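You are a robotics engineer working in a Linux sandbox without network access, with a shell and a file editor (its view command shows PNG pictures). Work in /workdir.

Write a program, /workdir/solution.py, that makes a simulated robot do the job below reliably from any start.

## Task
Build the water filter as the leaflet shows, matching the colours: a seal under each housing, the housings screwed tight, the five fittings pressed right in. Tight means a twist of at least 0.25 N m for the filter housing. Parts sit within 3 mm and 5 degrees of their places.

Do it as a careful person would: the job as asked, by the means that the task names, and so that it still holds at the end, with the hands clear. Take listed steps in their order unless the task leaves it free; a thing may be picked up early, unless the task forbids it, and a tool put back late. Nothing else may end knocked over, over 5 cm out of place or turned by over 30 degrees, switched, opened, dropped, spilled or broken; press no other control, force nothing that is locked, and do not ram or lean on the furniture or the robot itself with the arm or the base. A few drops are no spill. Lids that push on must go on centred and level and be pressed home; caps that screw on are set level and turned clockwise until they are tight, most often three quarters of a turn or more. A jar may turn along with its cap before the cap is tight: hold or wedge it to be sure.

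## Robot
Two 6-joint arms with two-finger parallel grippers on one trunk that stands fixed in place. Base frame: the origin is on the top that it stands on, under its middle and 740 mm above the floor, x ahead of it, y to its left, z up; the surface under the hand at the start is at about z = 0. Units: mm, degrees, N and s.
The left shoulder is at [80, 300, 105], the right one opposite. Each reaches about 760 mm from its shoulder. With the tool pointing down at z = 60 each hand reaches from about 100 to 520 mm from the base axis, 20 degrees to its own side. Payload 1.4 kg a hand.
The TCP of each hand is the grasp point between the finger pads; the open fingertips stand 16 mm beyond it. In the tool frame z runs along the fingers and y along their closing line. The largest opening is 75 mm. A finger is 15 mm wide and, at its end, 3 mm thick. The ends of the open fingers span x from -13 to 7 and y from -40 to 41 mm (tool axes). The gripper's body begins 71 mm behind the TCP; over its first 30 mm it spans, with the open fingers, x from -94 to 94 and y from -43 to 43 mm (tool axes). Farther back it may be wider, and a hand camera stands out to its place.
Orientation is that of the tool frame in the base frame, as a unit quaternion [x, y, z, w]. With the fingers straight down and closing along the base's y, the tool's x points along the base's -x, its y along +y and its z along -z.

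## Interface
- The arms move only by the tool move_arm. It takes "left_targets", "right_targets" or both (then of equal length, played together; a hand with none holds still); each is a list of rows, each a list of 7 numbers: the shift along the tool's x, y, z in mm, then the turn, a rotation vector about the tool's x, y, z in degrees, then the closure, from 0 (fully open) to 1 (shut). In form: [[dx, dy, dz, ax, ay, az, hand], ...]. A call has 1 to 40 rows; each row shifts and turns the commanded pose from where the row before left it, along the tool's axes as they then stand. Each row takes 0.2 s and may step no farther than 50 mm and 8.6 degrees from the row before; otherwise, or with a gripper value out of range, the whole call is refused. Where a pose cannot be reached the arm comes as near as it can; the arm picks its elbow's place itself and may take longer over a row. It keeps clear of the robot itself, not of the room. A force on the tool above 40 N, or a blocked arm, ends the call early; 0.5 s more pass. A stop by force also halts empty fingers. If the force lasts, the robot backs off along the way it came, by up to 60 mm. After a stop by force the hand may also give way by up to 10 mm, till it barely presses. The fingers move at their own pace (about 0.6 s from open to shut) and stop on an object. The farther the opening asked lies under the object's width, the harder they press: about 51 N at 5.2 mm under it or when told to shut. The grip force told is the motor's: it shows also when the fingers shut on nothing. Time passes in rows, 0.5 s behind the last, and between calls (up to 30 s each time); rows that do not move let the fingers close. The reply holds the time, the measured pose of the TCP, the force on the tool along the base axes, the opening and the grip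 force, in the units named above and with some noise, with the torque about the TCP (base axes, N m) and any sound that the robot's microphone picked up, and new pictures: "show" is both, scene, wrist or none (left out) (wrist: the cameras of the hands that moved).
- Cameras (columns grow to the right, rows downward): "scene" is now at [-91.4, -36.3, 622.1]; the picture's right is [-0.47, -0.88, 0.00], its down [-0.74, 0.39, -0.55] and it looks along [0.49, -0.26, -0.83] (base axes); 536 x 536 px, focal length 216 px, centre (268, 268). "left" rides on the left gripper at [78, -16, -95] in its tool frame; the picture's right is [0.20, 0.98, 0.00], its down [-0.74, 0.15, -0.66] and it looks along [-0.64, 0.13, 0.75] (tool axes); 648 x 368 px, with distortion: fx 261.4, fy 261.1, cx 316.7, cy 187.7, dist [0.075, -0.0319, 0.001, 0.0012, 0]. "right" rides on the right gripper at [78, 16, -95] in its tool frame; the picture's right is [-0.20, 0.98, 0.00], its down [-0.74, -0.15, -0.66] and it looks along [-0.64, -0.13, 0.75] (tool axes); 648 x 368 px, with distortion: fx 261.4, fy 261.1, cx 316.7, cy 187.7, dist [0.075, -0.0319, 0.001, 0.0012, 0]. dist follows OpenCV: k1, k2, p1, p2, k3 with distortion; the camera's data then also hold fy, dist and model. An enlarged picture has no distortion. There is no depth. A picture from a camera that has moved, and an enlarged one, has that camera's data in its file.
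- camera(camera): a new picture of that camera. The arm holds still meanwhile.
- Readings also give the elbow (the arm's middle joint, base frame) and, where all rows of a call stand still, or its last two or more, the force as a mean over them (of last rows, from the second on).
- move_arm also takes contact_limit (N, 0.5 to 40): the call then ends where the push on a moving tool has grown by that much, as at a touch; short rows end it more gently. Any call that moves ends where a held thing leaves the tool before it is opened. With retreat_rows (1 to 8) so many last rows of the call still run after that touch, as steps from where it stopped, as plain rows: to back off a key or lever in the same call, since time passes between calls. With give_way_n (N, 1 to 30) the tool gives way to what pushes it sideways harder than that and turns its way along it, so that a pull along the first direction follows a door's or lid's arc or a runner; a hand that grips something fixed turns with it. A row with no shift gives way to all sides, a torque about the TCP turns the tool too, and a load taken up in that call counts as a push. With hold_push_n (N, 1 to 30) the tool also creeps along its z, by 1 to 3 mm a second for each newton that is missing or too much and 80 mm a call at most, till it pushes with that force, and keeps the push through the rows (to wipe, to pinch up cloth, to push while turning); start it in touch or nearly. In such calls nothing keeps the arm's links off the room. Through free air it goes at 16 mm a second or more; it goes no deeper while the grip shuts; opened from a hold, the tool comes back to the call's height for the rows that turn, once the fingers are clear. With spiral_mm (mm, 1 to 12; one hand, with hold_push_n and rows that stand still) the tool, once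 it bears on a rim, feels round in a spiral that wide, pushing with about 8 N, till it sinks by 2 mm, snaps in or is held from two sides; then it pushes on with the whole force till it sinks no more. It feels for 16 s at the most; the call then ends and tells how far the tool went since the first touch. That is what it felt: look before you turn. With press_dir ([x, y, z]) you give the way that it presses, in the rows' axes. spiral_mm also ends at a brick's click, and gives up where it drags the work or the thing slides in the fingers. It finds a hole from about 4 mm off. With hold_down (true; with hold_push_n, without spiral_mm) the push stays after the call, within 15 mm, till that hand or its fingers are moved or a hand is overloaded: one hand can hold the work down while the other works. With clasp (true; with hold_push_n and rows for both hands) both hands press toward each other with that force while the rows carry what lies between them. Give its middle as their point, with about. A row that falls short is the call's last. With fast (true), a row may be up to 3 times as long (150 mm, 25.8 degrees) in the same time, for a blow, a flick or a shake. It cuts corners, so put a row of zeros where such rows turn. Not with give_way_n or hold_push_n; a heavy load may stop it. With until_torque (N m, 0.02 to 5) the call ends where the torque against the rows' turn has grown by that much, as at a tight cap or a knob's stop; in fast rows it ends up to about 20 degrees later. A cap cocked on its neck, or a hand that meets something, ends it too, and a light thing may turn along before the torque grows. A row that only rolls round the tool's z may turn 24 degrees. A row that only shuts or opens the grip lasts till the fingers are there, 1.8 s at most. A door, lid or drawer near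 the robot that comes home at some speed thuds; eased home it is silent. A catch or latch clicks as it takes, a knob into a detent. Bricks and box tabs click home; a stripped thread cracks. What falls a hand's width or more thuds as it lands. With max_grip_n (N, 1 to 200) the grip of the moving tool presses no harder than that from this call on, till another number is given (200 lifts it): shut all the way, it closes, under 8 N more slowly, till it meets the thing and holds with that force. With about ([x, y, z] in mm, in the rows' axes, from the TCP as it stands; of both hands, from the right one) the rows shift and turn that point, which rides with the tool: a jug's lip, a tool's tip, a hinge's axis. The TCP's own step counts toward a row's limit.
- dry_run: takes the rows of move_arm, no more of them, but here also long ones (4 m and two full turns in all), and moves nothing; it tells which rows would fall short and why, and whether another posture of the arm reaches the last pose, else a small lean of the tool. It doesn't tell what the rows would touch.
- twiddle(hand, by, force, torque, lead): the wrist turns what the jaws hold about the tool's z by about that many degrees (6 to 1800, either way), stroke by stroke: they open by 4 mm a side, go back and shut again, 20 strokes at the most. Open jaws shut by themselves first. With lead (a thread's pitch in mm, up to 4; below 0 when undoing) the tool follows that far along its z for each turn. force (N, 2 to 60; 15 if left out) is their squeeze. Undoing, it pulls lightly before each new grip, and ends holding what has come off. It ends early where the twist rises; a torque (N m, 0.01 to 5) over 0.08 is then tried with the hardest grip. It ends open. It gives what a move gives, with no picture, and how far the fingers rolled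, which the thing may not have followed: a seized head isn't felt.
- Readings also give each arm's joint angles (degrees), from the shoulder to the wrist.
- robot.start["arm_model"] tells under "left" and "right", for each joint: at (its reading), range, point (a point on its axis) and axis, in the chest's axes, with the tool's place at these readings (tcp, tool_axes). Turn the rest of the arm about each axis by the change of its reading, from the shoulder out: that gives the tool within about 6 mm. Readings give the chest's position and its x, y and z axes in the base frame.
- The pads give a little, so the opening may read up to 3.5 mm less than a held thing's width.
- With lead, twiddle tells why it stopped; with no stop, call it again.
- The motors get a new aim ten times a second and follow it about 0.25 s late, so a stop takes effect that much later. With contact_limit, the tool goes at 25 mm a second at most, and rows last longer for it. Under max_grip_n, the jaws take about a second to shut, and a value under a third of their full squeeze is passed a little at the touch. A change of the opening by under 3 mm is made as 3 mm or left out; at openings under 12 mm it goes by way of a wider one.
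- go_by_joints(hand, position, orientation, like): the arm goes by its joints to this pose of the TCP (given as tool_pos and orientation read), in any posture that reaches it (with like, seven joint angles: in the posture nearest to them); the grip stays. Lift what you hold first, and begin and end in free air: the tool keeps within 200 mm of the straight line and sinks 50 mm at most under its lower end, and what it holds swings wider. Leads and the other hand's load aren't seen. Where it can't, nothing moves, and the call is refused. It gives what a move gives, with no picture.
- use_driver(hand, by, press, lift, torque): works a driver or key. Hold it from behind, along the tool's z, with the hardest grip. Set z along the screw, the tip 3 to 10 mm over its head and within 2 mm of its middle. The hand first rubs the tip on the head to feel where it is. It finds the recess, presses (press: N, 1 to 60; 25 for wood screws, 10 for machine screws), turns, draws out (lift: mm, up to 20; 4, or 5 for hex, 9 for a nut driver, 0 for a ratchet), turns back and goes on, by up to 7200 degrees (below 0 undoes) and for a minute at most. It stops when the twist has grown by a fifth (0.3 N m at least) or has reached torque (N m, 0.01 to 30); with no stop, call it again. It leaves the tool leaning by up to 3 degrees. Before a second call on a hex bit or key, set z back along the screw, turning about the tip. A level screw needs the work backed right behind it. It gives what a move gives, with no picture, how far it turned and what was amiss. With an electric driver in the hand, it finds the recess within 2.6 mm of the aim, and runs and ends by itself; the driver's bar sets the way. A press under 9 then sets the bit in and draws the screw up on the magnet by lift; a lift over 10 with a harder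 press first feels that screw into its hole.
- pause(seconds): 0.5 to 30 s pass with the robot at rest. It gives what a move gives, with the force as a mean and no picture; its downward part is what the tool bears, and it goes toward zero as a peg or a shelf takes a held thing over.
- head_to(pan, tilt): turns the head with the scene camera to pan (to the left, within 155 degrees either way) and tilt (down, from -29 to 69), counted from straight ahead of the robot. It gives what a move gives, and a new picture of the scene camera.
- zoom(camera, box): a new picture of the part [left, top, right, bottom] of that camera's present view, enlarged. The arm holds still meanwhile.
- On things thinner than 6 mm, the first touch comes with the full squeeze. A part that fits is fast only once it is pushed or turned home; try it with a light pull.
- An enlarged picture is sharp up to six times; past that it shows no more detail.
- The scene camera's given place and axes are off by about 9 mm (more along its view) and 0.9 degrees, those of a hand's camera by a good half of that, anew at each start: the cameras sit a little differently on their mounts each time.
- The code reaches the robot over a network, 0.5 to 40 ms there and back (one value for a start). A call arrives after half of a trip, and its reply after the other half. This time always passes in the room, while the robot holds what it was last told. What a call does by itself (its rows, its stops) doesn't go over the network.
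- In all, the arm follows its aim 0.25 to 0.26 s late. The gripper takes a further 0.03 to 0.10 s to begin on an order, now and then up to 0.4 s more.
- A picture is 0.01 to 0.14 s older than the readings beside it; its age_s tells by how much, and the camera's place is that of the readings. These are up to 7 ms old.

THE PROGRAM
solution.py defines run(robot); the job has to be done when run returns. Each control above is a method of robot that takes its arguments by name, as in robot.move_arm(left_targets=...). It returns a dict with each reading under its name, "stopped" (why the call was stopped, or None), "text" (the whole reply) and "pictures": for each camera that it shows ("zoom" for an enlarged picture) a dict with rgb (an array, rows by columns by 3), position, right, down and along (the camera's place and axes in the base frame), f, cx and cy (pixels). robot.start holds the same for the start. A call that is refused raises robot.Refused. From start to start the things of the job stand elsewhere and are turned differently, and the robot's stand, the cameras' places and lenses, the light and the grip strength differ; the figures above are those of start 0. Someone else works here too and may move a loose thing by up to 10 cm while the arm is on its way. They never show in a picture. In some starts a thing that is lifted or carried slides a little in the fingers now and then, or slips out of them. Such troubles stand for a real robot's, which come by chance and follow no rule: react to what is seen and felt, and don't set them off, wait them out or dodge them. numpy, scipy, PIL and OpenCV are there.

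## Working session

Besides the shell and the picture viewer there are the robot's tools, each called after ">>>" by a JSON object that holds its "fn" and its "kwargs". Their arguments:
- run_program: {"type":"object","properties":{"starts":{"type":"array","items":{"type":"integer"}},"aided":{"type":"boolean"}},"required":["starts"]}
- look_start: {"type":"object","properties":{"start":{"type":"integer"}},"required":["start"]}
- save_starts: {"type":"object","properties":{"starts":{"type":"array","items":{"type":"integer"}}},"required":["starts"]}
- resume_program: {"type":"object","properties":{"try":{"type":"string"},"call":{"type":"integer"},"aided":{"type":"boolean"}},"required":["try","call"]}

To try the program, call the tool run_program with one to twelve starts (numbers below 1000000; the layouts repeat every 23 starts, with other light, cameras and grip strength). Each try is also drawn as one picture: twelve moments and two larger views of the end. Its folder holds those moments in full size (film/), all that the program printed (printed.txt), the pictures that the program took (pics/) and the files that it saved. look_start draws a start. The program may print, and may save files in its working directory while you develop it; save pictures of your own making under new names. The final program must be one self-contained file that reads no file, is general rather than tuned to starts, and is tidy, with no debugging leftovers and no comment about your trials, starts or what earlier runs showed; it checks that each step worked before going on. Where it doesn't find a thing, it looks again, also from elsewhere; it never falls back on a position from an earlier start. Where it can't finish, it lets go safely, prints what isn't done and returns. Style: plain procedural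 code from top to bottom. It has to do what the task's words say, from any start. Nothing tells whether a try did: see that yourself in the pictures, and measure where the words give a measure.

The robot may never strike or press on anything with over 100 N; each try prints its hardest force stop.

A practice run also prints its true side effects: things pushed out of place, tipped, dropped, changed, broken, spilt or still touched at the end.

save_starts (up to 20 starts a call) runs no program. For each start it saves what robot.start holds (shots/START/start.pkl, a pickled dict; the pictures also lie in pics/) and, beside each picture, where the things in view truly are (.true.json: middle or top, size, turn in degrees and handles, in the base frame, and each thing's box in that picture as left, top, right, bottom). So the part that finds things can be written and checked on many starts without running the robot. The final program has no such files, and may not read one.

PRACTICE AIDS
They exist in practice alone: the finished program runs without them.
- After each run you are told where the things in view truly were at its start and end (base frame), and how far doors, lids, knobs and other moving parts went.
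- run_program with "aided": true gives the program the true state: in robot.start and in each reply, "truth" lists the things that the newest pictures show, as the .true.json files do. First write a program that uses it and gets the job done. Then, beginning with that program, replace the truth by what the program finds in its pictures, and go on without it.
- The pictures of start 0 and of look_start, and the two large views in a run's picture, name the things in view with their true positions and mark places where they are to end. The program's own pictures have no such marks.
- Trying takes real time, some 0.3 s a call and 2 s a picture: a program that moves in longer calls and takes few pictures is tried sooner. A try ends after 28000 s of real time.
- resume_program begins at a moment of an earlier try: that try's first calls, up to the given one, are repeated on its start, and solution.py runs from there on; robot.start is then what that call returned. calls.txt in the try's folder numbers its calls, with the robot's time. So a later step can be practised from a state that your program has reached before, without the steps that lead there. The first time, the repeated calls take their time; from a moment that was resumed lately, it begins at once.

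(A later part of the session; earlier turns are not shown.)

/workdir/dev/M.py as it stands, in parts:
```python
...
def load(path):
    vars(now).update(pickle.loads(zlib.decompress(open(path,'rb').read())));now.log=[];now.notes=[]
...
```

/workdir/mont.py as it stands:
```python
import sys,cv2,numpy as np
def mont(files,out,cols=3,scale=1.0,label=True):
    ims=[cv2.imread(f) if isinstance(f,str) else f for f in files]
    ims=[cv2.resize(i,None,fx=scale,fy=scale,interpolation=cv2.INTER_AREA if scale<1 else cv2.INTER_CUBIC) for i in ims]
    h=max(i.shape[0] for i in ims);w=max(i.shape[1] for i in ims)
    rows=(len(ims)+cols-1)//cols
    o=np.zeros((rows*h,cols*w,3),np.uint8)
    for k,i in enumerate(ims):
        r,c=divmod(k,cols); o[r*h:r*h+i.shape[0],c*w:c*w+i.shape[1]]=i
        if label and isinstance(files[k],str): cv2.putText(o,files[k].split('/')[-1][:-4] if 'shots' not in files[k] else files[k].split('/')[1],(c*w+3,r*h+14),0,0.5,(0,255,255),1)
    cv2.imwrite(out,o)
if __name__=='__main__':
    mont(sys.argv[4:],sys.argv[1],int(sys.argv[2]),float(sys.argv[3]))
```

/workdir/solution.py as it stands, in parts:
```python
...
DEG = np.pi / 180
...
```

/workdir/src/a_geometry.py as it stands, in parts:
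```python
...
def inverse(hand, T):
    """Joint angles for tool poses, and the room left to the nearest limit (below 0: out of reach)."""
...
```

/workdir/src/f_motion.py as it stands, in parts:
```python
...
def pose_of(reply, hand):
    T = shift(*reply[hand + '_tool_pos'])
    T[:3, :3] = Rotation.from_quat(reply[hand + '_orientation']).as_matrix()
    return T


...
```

```bash
cd /workdir && cut -c1-190 runs/028_start7/trace.txt | tail -72 | grep -v "^STOP" | cut -c1-130 | head -60; cat > /tmp/l.py <<'E'
exec(open('/workdir/dev/M.py').read())
np.set_printoptions(precision=1)
log,notes=pickle.load(open(glob.glob(f'/workdir/runs/{sys.argv[1]}*')[0]+'/log.pkl','rb'))
for i in range(int(sys.argv[2])-1,int(sys.argv[3])):
    n,a,r=log[i];h='right' if 'right_targets' in a else 'left' if 'left_targets' in a else None
    if h: print(i+1,len(a[h+'_targets']),'turn',np.array(a[h+'_targets'])[:,3:6].sum(0),'pos',np.array(r[h+'_tool_pos']),'q',inverse(h,pose_of(r,h))[0]/DEG,'op',r[h+'_opening'],r[h+'_grip_force'],np.array(r[h+'_ft_force']),r[h+'_wrist_torque'],(r['stopped'] or '')[11:50],r['text'].split('heard')[1:])
    else: print(i+1,n)
E
python /tmp/l.py 028 341 368
```

```text
  stroke 471 980 [309.3 -17.4 116. ] [ 3.4  7.5 -2.7] [-0.2  0.3  0.8] None []
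  measured 475 0.56 base 0.41 [  0.5  -0.1   3.3  -0.7   0.8 152.7]
== 475 done housing cpu 19 t 1148
PLAN 475 housing 9.3 left [288.2 187.4  28.2] relay  [ 1.  0. -0.] [-36.   0.   0.] [  0   0 -53]
  seen 479 housing 0.39 [285.2 189.5  28.8] [-3.   2.1  0.6] [-1.   0.1 -0. ]
  at 481 [12.7 -7.8  6.5] [ 0.8 -1.9  6.2]
  grip 482 54.2 56 [12.2 -7.3  8.1] [-0.9 -1.5  4.8]
  held 484 0.41 [2.  0.2 1.8] 3.0
  LAY 484 7.1 [299.3  80.2  28.4] [-0.9  0.4  0. ]
  held 486 0.69 [-0.  -0.6  0.1] 0.1
  seen 490 housing 0.69 [229.9  84.9  28.2] [-20.4 -15.5  -0.2] [-0.9  0.4  0. ]
PLAN 490 housing 3.2 left [229.9  84.9  28.2]   [ 0.9  0.  -0.5] [-77.9   0.   45. ] [  0   0 -58]
  seen 494 housing 0.61 [422.8 137.2  27.1] [192.9  52.3  -1.1] [ 0. -1. -0.]
PLAN 494 housing 6.5 right [422.8 137.2  27.1] relay  [ 0.9  0.  -0.3] [-84.6   0.   30.8] [  0   0 -58]
  seen 498 housing 0.34 [427.2 132.9  27.3] [ 4.4 -4.4  0.2] [ 0.  -1.  -0.1]
Setback: the housing is no longer where it was
   at 498 ['mount', 'fetch', 'reach']
  found housing 0.88 [234.2  84.   28.2] [-0.9  0.4 -0. ]
  found housing 0.73 [427.3 135.9  28.2] [ 0. -1. -0.]
PLAN 512 housing 3.5 left [234.2  84.   28.2]   [ 0.9  0.  -0.5] [-77.9   0.   45. ] [  0   0 -58]
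  seen 514 housing 0.48 [231.8  82.8  30.3] [-2.5 -1.1  2.1] [-0.9  0.4 -0. ]
  at 516 [15.9 -7.1 -4.6] [-7.7  5.8 14.5]
  grip 517 55.2 56 [14.9 -5.6 -3.1] [-5.3  4.3 10.5]
  held 519 0.42 [-2.7  0.5  5.1] 0.5
SEAT 519 housing 1.3 270
== 519 held housing cpu 30 t 1228
  held 522 0.47 [-4.3 -0.4 -1.3] 11.0
  off 522 base 0.24 [0. 0. 0.] [11.  -3.6 93.9] [-8.7  0. ] [ 0.2 -5.3  1.1]
  held 525 0.28 [-3.7 -0.2  1.2] 0.6
  off 525 base 0.22 [0. 0. 0.] [22.3 -7.  88.2] [-8.8  5.3] [-2.3 -1.9 13.2]
  held 528 0.35 [-4.1  2.5  3.1] 2.1
  off 528 base 0.08 [0. 0. 0.] [29.9 -4.7 82.1] [-11.8   2.8] [-0.5  2.5 19.5]
  MISS 528 next [-0.2  0.   0. ]
  held 530 0.41 [-0.3 -3.4  0.3] 1.8
  off 530 base 0.15 [0. 0. 0.] [28.  -5.5 83.2] [-10.    5.9] [-0.8  3.7 10.3]
  held 533 0.44 [ 0.2 -0.9 -0.2] 0.4
  off 533 base 0.10 [0. 0. 0.] [28.4 -4.9 82. ] [-11.    4.1] [-1.4  2.6 18.9]
  MISS 533 next [-0.2  0.   0. ]
  held 535 0.45 [-0.4 -0.2  0.3] 0.4
  off 535 base 0.08 [0. 0. 0.] [28.8 -3.7 83.2] [-10.8   4.1] [-0.4  1.  12.5]
  held 538 0.43 [-0.2 -0.2  0.2] 0.0
  off 538 base 0.13 [0. 0. 0.] [28.9 -5.9 80.8] [-10.9   4.5] [-0.3  6.3 17.1]
  MISS 538 next [-0.2  0.   0. ]
Setback: a place is out of reach
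   at 538 ['mount', 'insert', 'line']
  held 539 0.44 [0.2 0.2 0.2] 0.5
  LAY 540 4.9 [321.9 134.7   0. ] [0. 0. 1.]
  held 542 0.56 [-0.2  0.1 -0.1] 0.3
  seen 546 housing 0.66 [296.5 211.9  27.9] [-25.4  77.3 -25.1] [ 1.   0.3 -0. ]
PLAN 546 housing 6.1 right [427.3 135.9  28.2] relay  [ 0.9  0.  -0.3] [-65.8   0.   23.9] [  0   0 -58]
  seen 549 housing 0.32 [493.6 118.4  27.4] [ 66.3 -17.5  -0.8] [-0. -1. -0.]
Setback: the housing is no longer where it was
   at 549 ['mount', 'fetch', 'reach']
Setback: the housing cannot be reached
   at 549 ['mount', 'fetch']
Setback: the housing cannot be reached
   at 549 ['mount', 'fetch']
Setback: the housing cannot be reached
   at 549 ['mount', 'fetch']
Setback: the housing cannot be reached
341 7 turn [ 1.   1.1 -7.4] pos [319.2 -31.8 115.7] q [  52.1   18.3   -4.7   75.9    0.8 -108.1] op 70.0 0.0 [0.  2.4 0.9] [0.02, 0.05, -0.01]  []
342 1 turn [0. 0. 0.] pos [319.4 -31.8 115.6] q [  52.    18.3   -4.7   75.9    0.8 -108.3] op 55.0 20.9 [1.4 3.5 0.4] [-0.23, 0.09, -0.09]  []
343 40 turn [ -1.2  -2.3 107.6] pos [321.1 -34.8 114. ] q [ 46.1  32.4 -24.8  81.6   0.7  -8. ] op 55.0 20.7 [-1.   0.2  2. ] [-0.16, -0.08, 0.07]  []
344 40 turn [  2.2  -1.3 112.4] pos [316.8 -34.  113.5] q [39.3 19.1 -5.2 75.7  0.  99.1] op 55.0 21.3 [5.8 2.4 5.5] [-0.3, 0.46, 0.07]  []
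345 5 turn [-2.   1.8 10. ] pos [316.7 -33.1 114.1] q [ 39.5  17.5  -3.1  75.1   0.4 108.7] op 54.8 20.6 [2.7 1.2 0.4] [0.16, -0.15, 0.05]  []
346 1 turn [0. 0. 0.] pos [316.8 -33.  114.1] q [ 39.5  17.5  -3.1  75.1   0.4 108.9] op 69.8 0.0 [4.  1.7 0.7] [0.0, 0.05, 0.04]  []
347 40 turn [   2.2   -0.8 -190.8] pos [317.4 -29.9 115.9] q [ 52.2  25.4 -14.7  78.8   1.1 -68.5] op 69.8 0.1 [3.9 3.7 1.1] [-0.04, 0.04, -0.05]  []
348 11 turn [ -0.    0.  -39.1] pos [317.5 -30.1 116. ] q [  52.3   18.2   -4.7   75.8    1.1 -107.8] op 69.8 0.1 [2.3 3.4 1.5] [-0.03, -0.01, -0.03]  []
349 1 turn [0. 0. 0.] pos [317.4 -30.9 115.8] q [  52.2   18.1   -4.5   75.8    1.1 -108.2] op 54.2 21.5 [2.4 5.1 2.2] [-0.63, 0.4, -0.08]  []
350 40 turn [ -1.4  -1.5 107.6] pos [316.6 -29.5 114.9] q [ 52.7  19.6  -6.3  76.1   1.1 -99.7] op 54.2 21.4 [0.6 0.7 0.3] [0.32, -0.27, 0.02] row 7 (right hand): the torque grew by  []
351 1 turn [0. 0. 0.] pos [316.5 -29.6 114.4] q [  52.7   19.6   -6.2   76.1    1.1 -100.1] op 70.2 0.1 [1.4 1.6 1.4] [-0.02, -0.01, -0.06]  []
352 7 turn [ 0.8  1.  -7.1] pos [318.6 -32.7 115.3] q [  52.    18.1   -4.4   75.8    0.9 -108.2] op 70.2 0.1 [1.9 3.4 1. ] [-0.03, 0.06, -0.02]  []
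353 1 turn [0. 0. 0.] pos [319.3 -31.8 115.5] q [  52.    18.    -4.3   75.5    0.9 -108.3] op 55.0 21.2 [1.4 2.9 1.2] [0.03, -0.01, -0.03]  []
354 40 turn [ -1.2  -2.5 104.2] pos [324.5 -28.9 113. ] q [ 46.9  32.7 -25.2  80.6   0.9 -13.4] op 54.5 19.3 [-2.8 -4.7  0.8] [0.06, 0.23, 0.5]  []
355 40 turn [  2.2  -1.3 113.5] pos [327.6 -26.  113.4] q [ 45.9  32.9 -25.7  79.8   1.1  -5.6] op 54.2 21.4 [-1.1 -2.1  0.5] [0.11, -0.05, -0.2] row 5 (right hand): the torque grew by  []
356 1 turn [0. 0. 0.] pos [327.3 -26.5 113.4] q [ 45.9  32.8 -25.6  79.8   1.1  -6.1] op 70.2 0.0 [-1.  -1.4 -1.3] [0.01, 0.01, -0.05]  []
357 27 turn [   0.7    1.6 -108. ] pos [320.9 -33.2 116.2] q [  51.9   18.3   -4.8   76.     0.4 -108.5] op 70.2 0.0 [1.7 3.3 1.3] [-0.01, 0.04, 0.01]  []
358 1 turn [0. 0. 0.] pos [321.3 -32.6 116.7] q [  51.9   18.    -4.4   75.5    0.4 -108.5] op 54.8 21.5 [2.1 4.7 2.2] [-0.33, 0.21, -0.06]  []
359 40 turn [ -0.9  -3.5 104.2] pos [320.4 -31.5 116.5] q [  52.1   18.6   -5.2   76.3    0.5 -108.2] op 55.0 21.6 [0.9 1.4 1.3] [0.16, -0.07, 0.03] row 5 (right hand): the torque grew by  []
360 1 turn [0. 0. 0.] pos [320.7 -32.  116.4] q [  52.    18.6   -5.3   76.3    0.6 -108.2] op 70.0 0.0 [0.7 0.3 0.4] [-0.02, -0.02, -0.04]  []
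361 5 turn [ 1.3 -0.5  0.7] pos [317.7 -30.7 114.8] q [  52.4   18.5   -4.8   75.9    0.8 -107.5] op 70.0 0.2 [2.3 2.2 2.2] [-0.07, -0.03, 0.03]  []
362 1 turn [0. 0. 0.] pos [316.9 -29.7 114.7] q [  52.4   18.3   -4.5   75.6    1.2 -107.5] op 55.0 20.9 [3.5 2.8 2.2] [-0.38, 0.29, -0.04]  []
363 40 turn [ -1.4  -1.6 107.6] pos [328.6   2.7 112.3] q [ 49.8  31.2 -23.3  74.    4.3 -30.9] op 11.2 0.2 [-3.9 -2.9 -3.2] [0.0, -0.03, -0.05] row 32 (right hand): the held thing lef []
364 1 turn [0. 0. 0.] pos [327.2   4.  112.3] q [ 49.9  31.1 -23.2  73.8   4.9 -30.9] op 69.8 0.1 [-1.9 -1.8 -1. ] [0.02, -0.02, -0.04]  []
365 22 turn [  0.2   7.7 -78.4] pos [319.8 -36.7 117.7] q [  51.8   18.3   -5.1   77.     0.1 -107.4] op 69.8 0.1 [1.1 2.  0.2] [0.02, -0.01, -0.04]  []
366 1 turn [0. 0. 0.] pos [321.5 -33.1 117.2] q [  51.9   18.3   -5.    76.     0.4 -107.6] op 55.0 21.3 [0.4 1.6 0.4] [0.31, -0.12, 0.07]  []
367 40 turn [ -0.9  -3.4 104.2] pos [340.4   2.4 116.5] q [ 47.7  31.6 -24.9  72.5   3.3 -17.2] op 0.5 0.1 [-1.5 -1.3 -1.2] [0.07, -0.03, -0.04] row 38 (right hand): the held thing lef []
368 1 turn [0. 0. 0.] pos [338.3   1.  116.6] q [ 47.7  31.8 -25.2  73.4   3.3 -17.1] op 70.0 0.2 [-2.7 -2.7 -1.3] [0.02, -0.01, 0.01]  []
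```

```bash
cd /workdir && ls && wc -l src/*.py && cat build.py && cat src/a_geometry.py src/b_shapes.py
```

```text
build.py
dev
mont.py
pics
runs
shots
solution.py
src
start0
tab.py
  164 src/a_geometry.py
  175 src/b_shapes.py
  207 src/c_vision.py
   87 src/d_body.py
  123 src/e_paths.py
  197 src/f_motion.py
  158 src/g_survey.py
   69 src/h_calibrate.py
  181 src/i_grasps.py
  119 src/j_search.py
  105 src/k_handling.py
  192 src/l_mounting.py
   64 src/z_run.py
 1841 total
import sys,glob
final='--final' in sys.argv
extra=[a for a in sys.argv[1:] if not a.startswith('--')]
src=''.join(open(f).read() for f in sorted(glob.glob('/workdir/src/*.py')))
if final:
    src=''.join(l for l in src.splitlines(True) if not l.rstrip().endswith('#dbg'))
else:
    src=src.replace('import cv2\n','import os\nos.environ["OMP_NUM_THREADS"]=os.environ["OPENBLAS_NUM_THREADS"]="1"\nimport cv2\n',1)+open('/workdir/dev/debug.py').read()
for f in extra: src+='\n'+open(f).read()
open('/workdir/solution.py','w').write(src)
compile(src,'solution.py','exec');print(len(src.splitlines()),'lines')
"""Builds the water filter: seals, cartridges, housings and fittings, in the leaflet's order.

Units are mm, rad and N. A pose is a 4x4 matrix; most helpers also take stacks of them.
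"""
from types import SimpleNamespace

import cv2
import numpy as np
from scipy.optimize import least_squares
from scipy.sparse.csgraph import dijkstra
from scipy.spatial.transform import Rotation

DEG = np.pi / 180
UP = np.array([0., 0., 1.])
RNG = np.random.default_rng(0)
now = SimpleNamespace()  # the robot, its arms and what is known of the table


def require(condition, complaint):
    """Breaks off the present attempt unless the condition holds."""
    if not condition:
        raise RuntimeError(complaint)


def attempt(step, *args):
    """Carries out a step and tells whether it went through."""
    try:
        step(*args)
    except RuntimeError as setback:
        print('Setback:', setback)
        print('   at', len(now.log), [f.name for f in traceback.extract_tb(setback.__traceback__)][1:-1])  #dbg
        return False
    return True


# ---------------------------------------------------------------- poses

def unit(v):
    return v / np.maximum(np.linalg.norm(v, axis=-1, keepdims=True), 1e-12)


def size(v):
    return np.linalg.norm(v, axis=-1)


def wrap(angle):
    return (angle + np.pi) % (2 * np.pi) - np.pi


def shift(x, y, z):
    x, y, z = np.broadcast_arrays(x, y, z)
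    T = np.zeros(x.shape + (4, 4)) + np.eye(4)
    T[..., 0, 3], T[..., 1, 3], T[..., 2, 3] = x, y, z
    return T


def turn(axis, angle):
    angle = np.asarray(angle, float)
    i, j = (axis + 1) % 3, (axis + 2) % 3
    T = np.zeros(angle.shape + (4, 4)) + np.eye(4)
    T[..., i, i] = T[..., j, j] = np.cos(angle)
    T[..., j, i] = np.sin(angle)
    T[..., i, j] = -T[..., j, i]
    return T


def inv(T):
    S = np.zeros_like(T) + np.eye(4)
    S[..., :3, :3] = np.swapaxes(T[..., :3, :3], -1, -2)
    S[..., :3, 3:] = -S[..., :3, :3] @ T[..., :3, 3:]
    return S


def apply(T, points):
    return np.asarray(points, float) @ T[:3, :3].T + T[:3, 3]


def twist(v):
    """The pose made of a shift v[:3] and a rotation vector v[3:]."""
    v = np.array(v, float)
    T = shift(v[..., 0], v[..., 1], v[..., 2])
    T[..., :3, :3] = Rotation.from_rotvec(v[..., 3:].reshape(-1, 3)).as_matrix().reshape(v.shape[:-1] + (3, 3))
    return T


def untwist(T):
    w = Rotation.from_matrix(T[..., :3, :3].reshape(-1, 3, 3)).as_rotvec().reshape(T.shape[:-2] + (3,))
    return np.concatenate([T[..., :3, 3], w], -1)


def levelled(T):
    """The nearest pose that stands flat on the table."""
    return shift(T[0, 3], T[1, 3], 0) @ turn(2, np.arctan2(T[1, 0], T[0, 0]))


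def raised(T, height):
    return shift(0, 0, height) @ T


def angle_between(a, b):
    return np.arccos(np.clip((a * b).sum(-1), -1, 1))


# ---------------------------------------------------------------- the arms

SIDE = {'right': 1, 'left': -1}
AXES = [2, 1, 1, 1, 2, 0]
LINKS = [shift(0, 0, 0), shift(20, 0, 105), shift(0, 0, 264), shift(245, 0, 60), shift(74, 0, 0), shift(0, 0, 0)]
TOOL = shift(166.3, 0, -44) @ turn(1, 90 * DEG)
LOW = np.radians([-140, -88, -88, -88, -88, -118])
HIGH = np.radians([140, 118, 85, 88, 88, 118])
MASSES = [(1, 1.5, (0, 0, 130)), (2, 1., (120, 0, 50)), (3, .45, (50, 0, 30)), (4, .4, (20, 0, 0)), (5, .7, (80, 0, -20))]
PARK = np.radians([0, -30, -20, 50, 0, 0])


def frames(hand, q):
    """The frames of the six joints and of the tool."""
    T, out = shift(60, -300 * SIDE[hand], 0), []
    for i in range(6):
        T = T @ LINKS[i] @ turn(AXES[i], q[..., i])
        out.append(T)
    return out + [T @ TOOL]


def forward(hand, q):
    return frames(hand, q)[6]


def inverse(hand, T):
    """Joint angles for tool poses, and the room left to the nearest limit (below 0: out of reach)."""
    x, y, z = T[..., :3, 0], T[..., :3, 1], T[..., :3, 2]
    wrist = T[..., :3, 3] - 166.3 * z - 44 * x - [60, -300 * SIDE[hand], 105]
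    q1 = np.arctan2(wrist[..., 1], wrist[..., 0])
    c, s = np.cos(q1), np.sin(q1)
    q5 = np.arcsin(np.clip(z[..., 1] * c - z[..., 0] * s, -1, 1))
    pitch = np.arctan2(-z[..., 2], z[..., 0] * c + z[..., 1] * s)
    radius = size(wrist[..., :2])
    out, high = radius - 20 - 74 * np.cos(pitch), wrist[..., 2] + 74 * np.sin(pitch)
    span, fore = np.hypot(out, high), np.hypot(245, 60)
    at_shoulder = (264 ** 2 + span ** 2 - fore ** 2) / (2 * 264 * span)
    at_elbow = (264 ** 2 + fore ** 2 - span ** 2) / (2 * 264 * fore)
    q2 = np.arctan2(out, high) - np.arccos(np.clip(at_shoulder, -1, 1))
    q3 = np.pi / 2 - np.arccos(np.clip(at_elbow, -1, 1)) + np.arctan2(60, 245)
    top = np.stack([np.sin(pitch) * c, np.sin(pitch) * s, np.cos(pitch)], -1)
    q6 = np.arctan2((y * top).sum(-1), -(x * top).sum(-1))
    q = np.stack([q1, q2, q3, wrap(pitch - q2 - q3), q5, q6], -1)
    room = np.minimum(np.minimum(q - LOW, HIGH - q).min(-1), (radius - 50) / 300)
    return q, np.where(abs(at_shoulder) > 1, -1, np.minimum(room, 78 * DEG - abs(q5)))


def jacobian(hand, q, point):
    """How a point on the tool (m) and the tool's turn (rad) follow each joint; a row for each joint."""
    F = frames(hand, q)
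    axes = np.stack([F[i][..., :3, AXES[i]] for i in range(6)], -2)
    arms = np.stack([point - F[i][..., :3, 3] for i in range(6)], -2)
    return np.concatenate([np.cross(axes, arms) / 1000, axes], -1)


def gravity_load(hand, q):
    """The torque of the arm's own weight on each joint, in N m."""
    F, load = frames(hand, q), np.zeros(q.shape)
    for link, mass, centre in MASSES:
        load[..., :link + 1] -= 9.81 * mass * jacobian(hand, q, F[link][..., :3, :] @ (*centre, 1))[..., :link + 1, 2]
    return load


# ---------------------------------------------------------------- the things of the job

# Colours as log(R/G), log(B/G) and a range of log brightness, all counted from the table's.
TINTS = {'table': (0, 0, -.62, .6), 'white': (.17, -.15, -.3, 2), 'black': (.1, -.05, -4, -.7),
         'red': (.85, -.17, -2, 2), 'orange': (.68, -.74, -2, 2), 'yellow': (.24, -.86, -2, 2),
         'wood': (.39, -.49, -2, 2), 'green': (-.42, -.55, -2, 2), 'blue': (-.27, .36, -2, 2),
         'clear': (-.16, .17, -.5, 2)}
COLOURS = list(TINTS) + ['brass', 'chrome', 'hole']
LOOKS_LIKE = {'brass': dict(wood=1, yellow=1, orange=1), 'clear': dict(blue=1), 'blue': dict(clear=.4),
              'yellow': dict(wood=.5), 'orange': dict(wood=.5), 'chrome': dict.fromkeys(TINTS, 1),
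              'hole': dict(wood=1, black=1)}
MATCH = np.array([[LOOKS_LIKE.get(colour, {}).get(tint, tint == colour) for tint in TINTS] for colour in COLOURS], 'f')


def quads(rings, colour):
    faces = np.stack([rings[:-1, :-1], rings[:-1, 1:], rings[1:, 1:], rings[1:, :-1]], 2).reshape(-1, 4, 3)
    return faces, np.full(len(faces), COLOURS.index(colour))


def lathe(profile, colour, T=np.eye(4), sides=24):
    r, z = np.array(profile, float).T[..., None]
    a = np.linspace(0, 2 * np.pi, sides + 1)
    return quads(apply(T, np.stack([r * np.cos(a), r * np.sin(a), z + 0 * a], -1)), colour)


def block(low, high, colour):
    square = [(1, 0), (1, 1), (0, 1), (0, 0), (1, 0)]
    rings = np.array([[(.5, .5, 0)] * 5, [(*s, 0) for s in square], [(*s, 1) for s in square], [(.5, .5, 1)] * 5])
    return quads(low + rings * np.subtract(high, low), colour)


def tube(path, radius, colour):
    """A pipe along a path in the y-z plane."""
    steps = unit(np.diff(path, axis=0))
    side = np.cross(unit(np.r_[steps[:1], steps[1:] + steps[:-1], steps[-1:]]), [1, 0, 0])
    a = np.linspace(0, 2 * np.pi, 17)[:, None]
    rings = path[:, None] + radius * (np.cos(a) * [1, 0, 0] + np.sin(a) * side[:, None])
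    return quads(np.r_[0 * rings[:1] + path[0], rings, 0 * rings[:1] + path[-1]], colour)


def mesh(*pieces):
    """Faces with their normals and colours, and the edges between them."""
    faces, colour = (np.concatenate(x) for x in zip(*pieces))
    normal = unit(np.cross(faces[:, 2] - faces[:, 0], faces[:, 3] - faces[:, 1]))
    corners, waiting, shared = np.round(faces * 50 + .123).astype(int), {}, []
    for face in range(len(faces)):
        for k in range(4):
            a, b = corners[face, k].tobytes(), corners[face, (k + 1) % 4].tobytes()
            if a != b and (b, a) in waiting:
                shared.append((face, k, waiting.pop((b, a))))
            else:
                waiting[a, b] = face
    one, k, other = np.array(shared).T
    return dict(faces=faces, normal=normal, colour=colour, one=one, other=other,
                start=faces[one, k], end=faces[one, (k + 1) % 4],
                crease=((normal[one] * normal[other]).sum(1) < .65) | (colour[one] != colour[other]))


def can(radius, z0, z1, T=np.eye(4)):
    """A cylinder as an obstacle: its pose and half sizes."""
    return T @ shift(0, 0, (z0 + z1) / 2), np.array([radius, (z1 - z0) / 2])


def box(low, high):
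    return shift(*np.add(low, high) / 2), np.subtract(high, low) / 2


def stem(radius):
    return [(0, 0), (radius - .8, 0), (radius, .8), (radius, 15)]


def across(width, heights, depths, spins=(0,), aside=0, spare=15, leans=range(-120, 121, 10), cost=0):
    """Grips across a thing's axis, which lies that deep beyond the TCP: tool pose, width, opening and cost."""
    return [(turn(2, spin * DEG) @ shift(0, aside, height) @ turn(1, (180 + lean) * DEG) @ shift(0, 0, -depth),
             width, min(width + spare, 75), cost + .06 * depth)
            for spin in spins for height in heights for depth in depths for lean in leans]


def shape(pieces, solids, keys, anchor, least, grain, rests, grips=(), is_round=True):
    """A kind of thing. Its z axis points up when it is mounted, from its lowest point.

    It is sought as a patch of a key colour, of at least that area, round its anchor, in steps of grain.
    rests are the ways it can lie, as (tilt, spin) in degrees.
    """
    m = mesh(*pieces)
    points = np.concatenate([m['start'] + k / 6 * (m['end'] - m['start']) for k in range(7)])
    poses = [turn(1, tilt * DEG) @ turn(2, spin * DEG) for tilt, spin in rests]
    m.update(solids=solids, keys=[COLOURS.index(key) for key in keys.split()], anchor=np.array(anchor, float),
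             least=least, grain=grain, grips=grips, round=is_round, centre=np.array([0, 0, points[:, 2].max() / 2]),
             reach=size(np.ptp(points, axis=0)) / 2, dots=points[np.unique(points // 12, axis=0, return_index=True)[1]],
             fine=points[np.unique(points // 4, axis=0, return_index=True)[1]],
             rests=[raised(T, -apply(T, points)[:, 2].min()) for T in poses])
    return m


def cartridge(colour):
    profile = [(5.6, 0), (18.1, 0), (18.1, 8), (17.6, 8.1), (17.6, 86.9), (18.1, 87), (18.1, 95), (5.6, 95), (5.6, 0)]
    return shape([lathe(profile, colour, sides=32)], [can(18, 0, 95)], colour, (0, 0, 60), 600, 5, [(0, 0), (90, 0)],
                 across(36, (50,), (0,), spare=20) + across(36, (66, 82), (0,), spare=20, cost=.3))


NECKS = {colour: shift(87 * (k - 1), 30.5, 0) for k, colour in enumerate(['yellow', 'black', 'orange'])}
SOCKETS = {name: (shift(54 * (k - 2), -45.45, 0), colour, bore) for k, (name, colour, bore) in enumerate(
    [('elbow', 'blue', 5.05), ('gauge', 'black', 4.65), ('bung', 'red', 6.), ('knob', 'green', 3.75), ('spout', 'chrome', 6.9)])}
DECK, NECK_TOP, SPIGOT_TOP, SOCKET_TOP, RACK_TOP = 30., 44.8, 53., 47.8, 24.
RACK_HOLES = [(-83.5, -29.7, 7.), (-30, 25, 4.), (15, -29.5, 4.7), (50, 25, 6.3), (95, -29.5, 5.3)]
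NOZZLE = shift(0, 0, 31) @ turn(0, 90 * DEG)
BEND = np.linspace(0, np.pi / 2, 7)
SWAN = np.r_[[(0, 0, 34)], np.c_[0 * BEND, 27 * np.cos(BEND) - 27, 104.3 + 27 * np.sin(BEND)],
             np.c_[0 * BEND, -43.3 - 17 * np.sin(BEND), 114.3 + 17 * np.cos(BEND)], [(0, -60.3, 99)]]

SHAPES = {
    'base': shape(
        [lathe([(19.5, DECK), (22.7, DECK), (22.7, NECK_TOP), (19.5, NECK_TOP), (19.5, DECK)], colour, T, 32)
         for colour, T in NECKS.items()]
        + [lathe([(4.95, DECK), (4.95, 50), (3, SPIGOT_TOP), (0, SPIGOT_TOP)], colour, T, 16) for colour, T in NECKS.items()]
        + [lathe([(11.45, DECK), (11.45, SOCKET_TOP), (bore, SOCKET_TOP), (bore, DECK)], colour, T)
           for T, colour, bore in SOCKETS.values()],
        [box((-135, -68, 0), (135, 68, DECK))] + [can(22.7, 0, NECK_TOP, T) for T in NECKS.values()]
        + [can(5, 0, SPIGOT_TOP, T) for T in NECKS.values()] + [can(11.5, 0, SOCKET_TOP, T) for T, _, _ in SOCKETS.values()],
        'red', (0, -45.45, 42), 150, 3.5, [], is_round=False),
    'rack': shape(
        [block((-112, -47.3, 0), (112, 47.3, RACK_TOP), 'wood')]
        + [lathe([(r + more, 0), (r * more, 0)], colour, shift(x, y, RACK_TOP), 16)
           for x, y, r in RACK_HOLES[1:] for more, colour in ((1, 'wood'), (0, 'hole'))],
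        [box((-112, -47.3, 0), (112, 47.3, RACK_TOP))], 'wood', (0, 0, RACK_TOP), 7000, 11, [(0, 0)], is_round=False),
    'board': shape([block((-120, -33, 0), (120, 33, 5), 'wood')],
                   [box((-120, -33, 0), (120, 33, 5))] + [can(26, 0, 16, shift(x, 0, 0)) for x in (-87, 0, 87)],
                   'wood', (0, 0, 5), 3000, 11, [(0, 0)], is_round=False),
    'seal': shape(
        [lathe([(24.3, 0), (29, 0), (29, 5), (24.3, 5), (24.3, 0)], 'red', sides=32)], [can(29, 0, 5)],
        'red', (0, 0, 5), 150, 2.2, [(0, 0)],
        [grip for lean in range(-30, 31, 10) for aside in (26, -26) for grip in across(
            4.7, (2 + abs(lean) / 8.5,), (16,), aside=aside, spare=13, leans=(lean,), cost=(lean / 17) ** 2 - 1)]),
    'yellow': cartridge('yellow'), 'black': cartridge('black'), 'orange': cartridge('orange'),
    'housing': shape(
        [lathe([(24.1, 14), (24.1, 0), (28.4, 0), (28.4, 14), (27.8, 14.1)], 'blue', sides=32),
         lathe([(27.8, 14.1), (27.8, 92)], 'clear', sides=32),
         lathe([(27.8, 92), (27.8, 103), (24.7, 106), (0, 106)], 'blue', sides=32),
         lathe([(0, 92), (24.1, 92), (24.1, 14)], 'clear', sides=32)],
        [can(28.3, 0, 106)], 'blue', (0, 0, 99), 350, 6, [(0, 0), (90, 0), (180, 0)],
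        across(56, (50, 70), (0,), spare=19) + across(56, (36, 90), (0,), spare=19, cost=.5)),
    'elbow': shape(
        [lathe(stem(4.75) + [(8.9, 15), (8.9, 36.6), (5.9, 41), (0, 41)], 'blue'),
         lathe([(6.3, 0), (6.3, 23.2), (5.4, 24.2), (0, 24.2)], 'blue', NOZZLE)],
        [can(4.75, 0, 15), can(9, 15, 41), can(6.3, 0, 24.2, NOZZLE)], 'blue', (0, 0, 29), 120, 2.5, [(90, 0), (90, 180)],
        across(33, (31,), (6, 10, 12.5), (0,), -7.6) + across(33, (31,), (6, 10, 12.5), (180,), 7.6)
        + across(18, (28,), (2, 8), (90, 270)), False),
    'gauge': shape(
        [lathe(stem(4.25) + [(6, 15), (6, 21)], 'brass'), lathe([(6, 21), (17, 21), (17, 37), (15.3, 37)], 'black', sides=32),
         lathe([(15.3, 37), (0, 37)], 'white', sides=32)],
        [can(5, 0, 21), can(17, 21, 37)], 'black white', (0, 0, 27), 100, 2.5, [(90, 0), (58, 0), (180, 0), (0, 0)],
        across(34, (29, 32), (3, 8, 11))),
    'bung': shape(
        [lathe(stem(5.45) + [(10, 15), (10, 29.5), (7.5, 32), (0, 32)], 'red')],
        [can(5.5, 0, 15), can(10.3, 15, 32)], 'red', (0, 0, 22), 100, 2.5, [(90, 0), (72, 0), (180, 0), (0, 0)],
        across(20.5, (22, 25), (6, 10, 12.5))),
    'knob': shape(
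        [lathe(stem(3.3), 'brass'), lathe([(3.3, 15), (8.9, 15), (8.9, 21), (0, 21)], 'green'),
         lathe([(0, 21), (15, 21), (15, 34.3), (12.1, 38), (0, 38)], 'green', sides=6)],
        [can(3.3, 0, 15), can(9, 15, 21), can(15, 21, 38)], 'green', (0, 0, 29), 150, 3,
        [(90, 30), (90, 0), (60, 0), (60, 30), (180, 0)],
        across(28, (28,), (3, 7, 11))),
    'spout': shape(
        [lathe(stem(6.5) + [(10, 15), (10, 31), (6.8, 34), (0, 34)], 'chrome'), tube(SWAN, 4.7, 'chrome')],
        [can(6.5, 0, 15), can(10, 15, 34), can(5, 34, 115), box((-5, -65, 118), (5, -5, 136)), can(5, 99, 125, shift(0, -60, 0))],
        '', (0, 0, 25), 100, 3, [(90, 0), (90, 180)],
        across(20, (26,), (8,), range(0, 360, 15), spare=22, leans=range(-90, 91, 10))
        + [grip for height in (48, 70, 92)
           for grip in across(9.4, (height,), (3,), range(0, 360, 15), spare=26, leans=range(-60, 91, 15), cost=height / 30)], False),
}
SHAPES['base']['rests'] = [np.eye(4)]
SHAPES['spout']['centre'] = np.array([0, 0, 25.])
```

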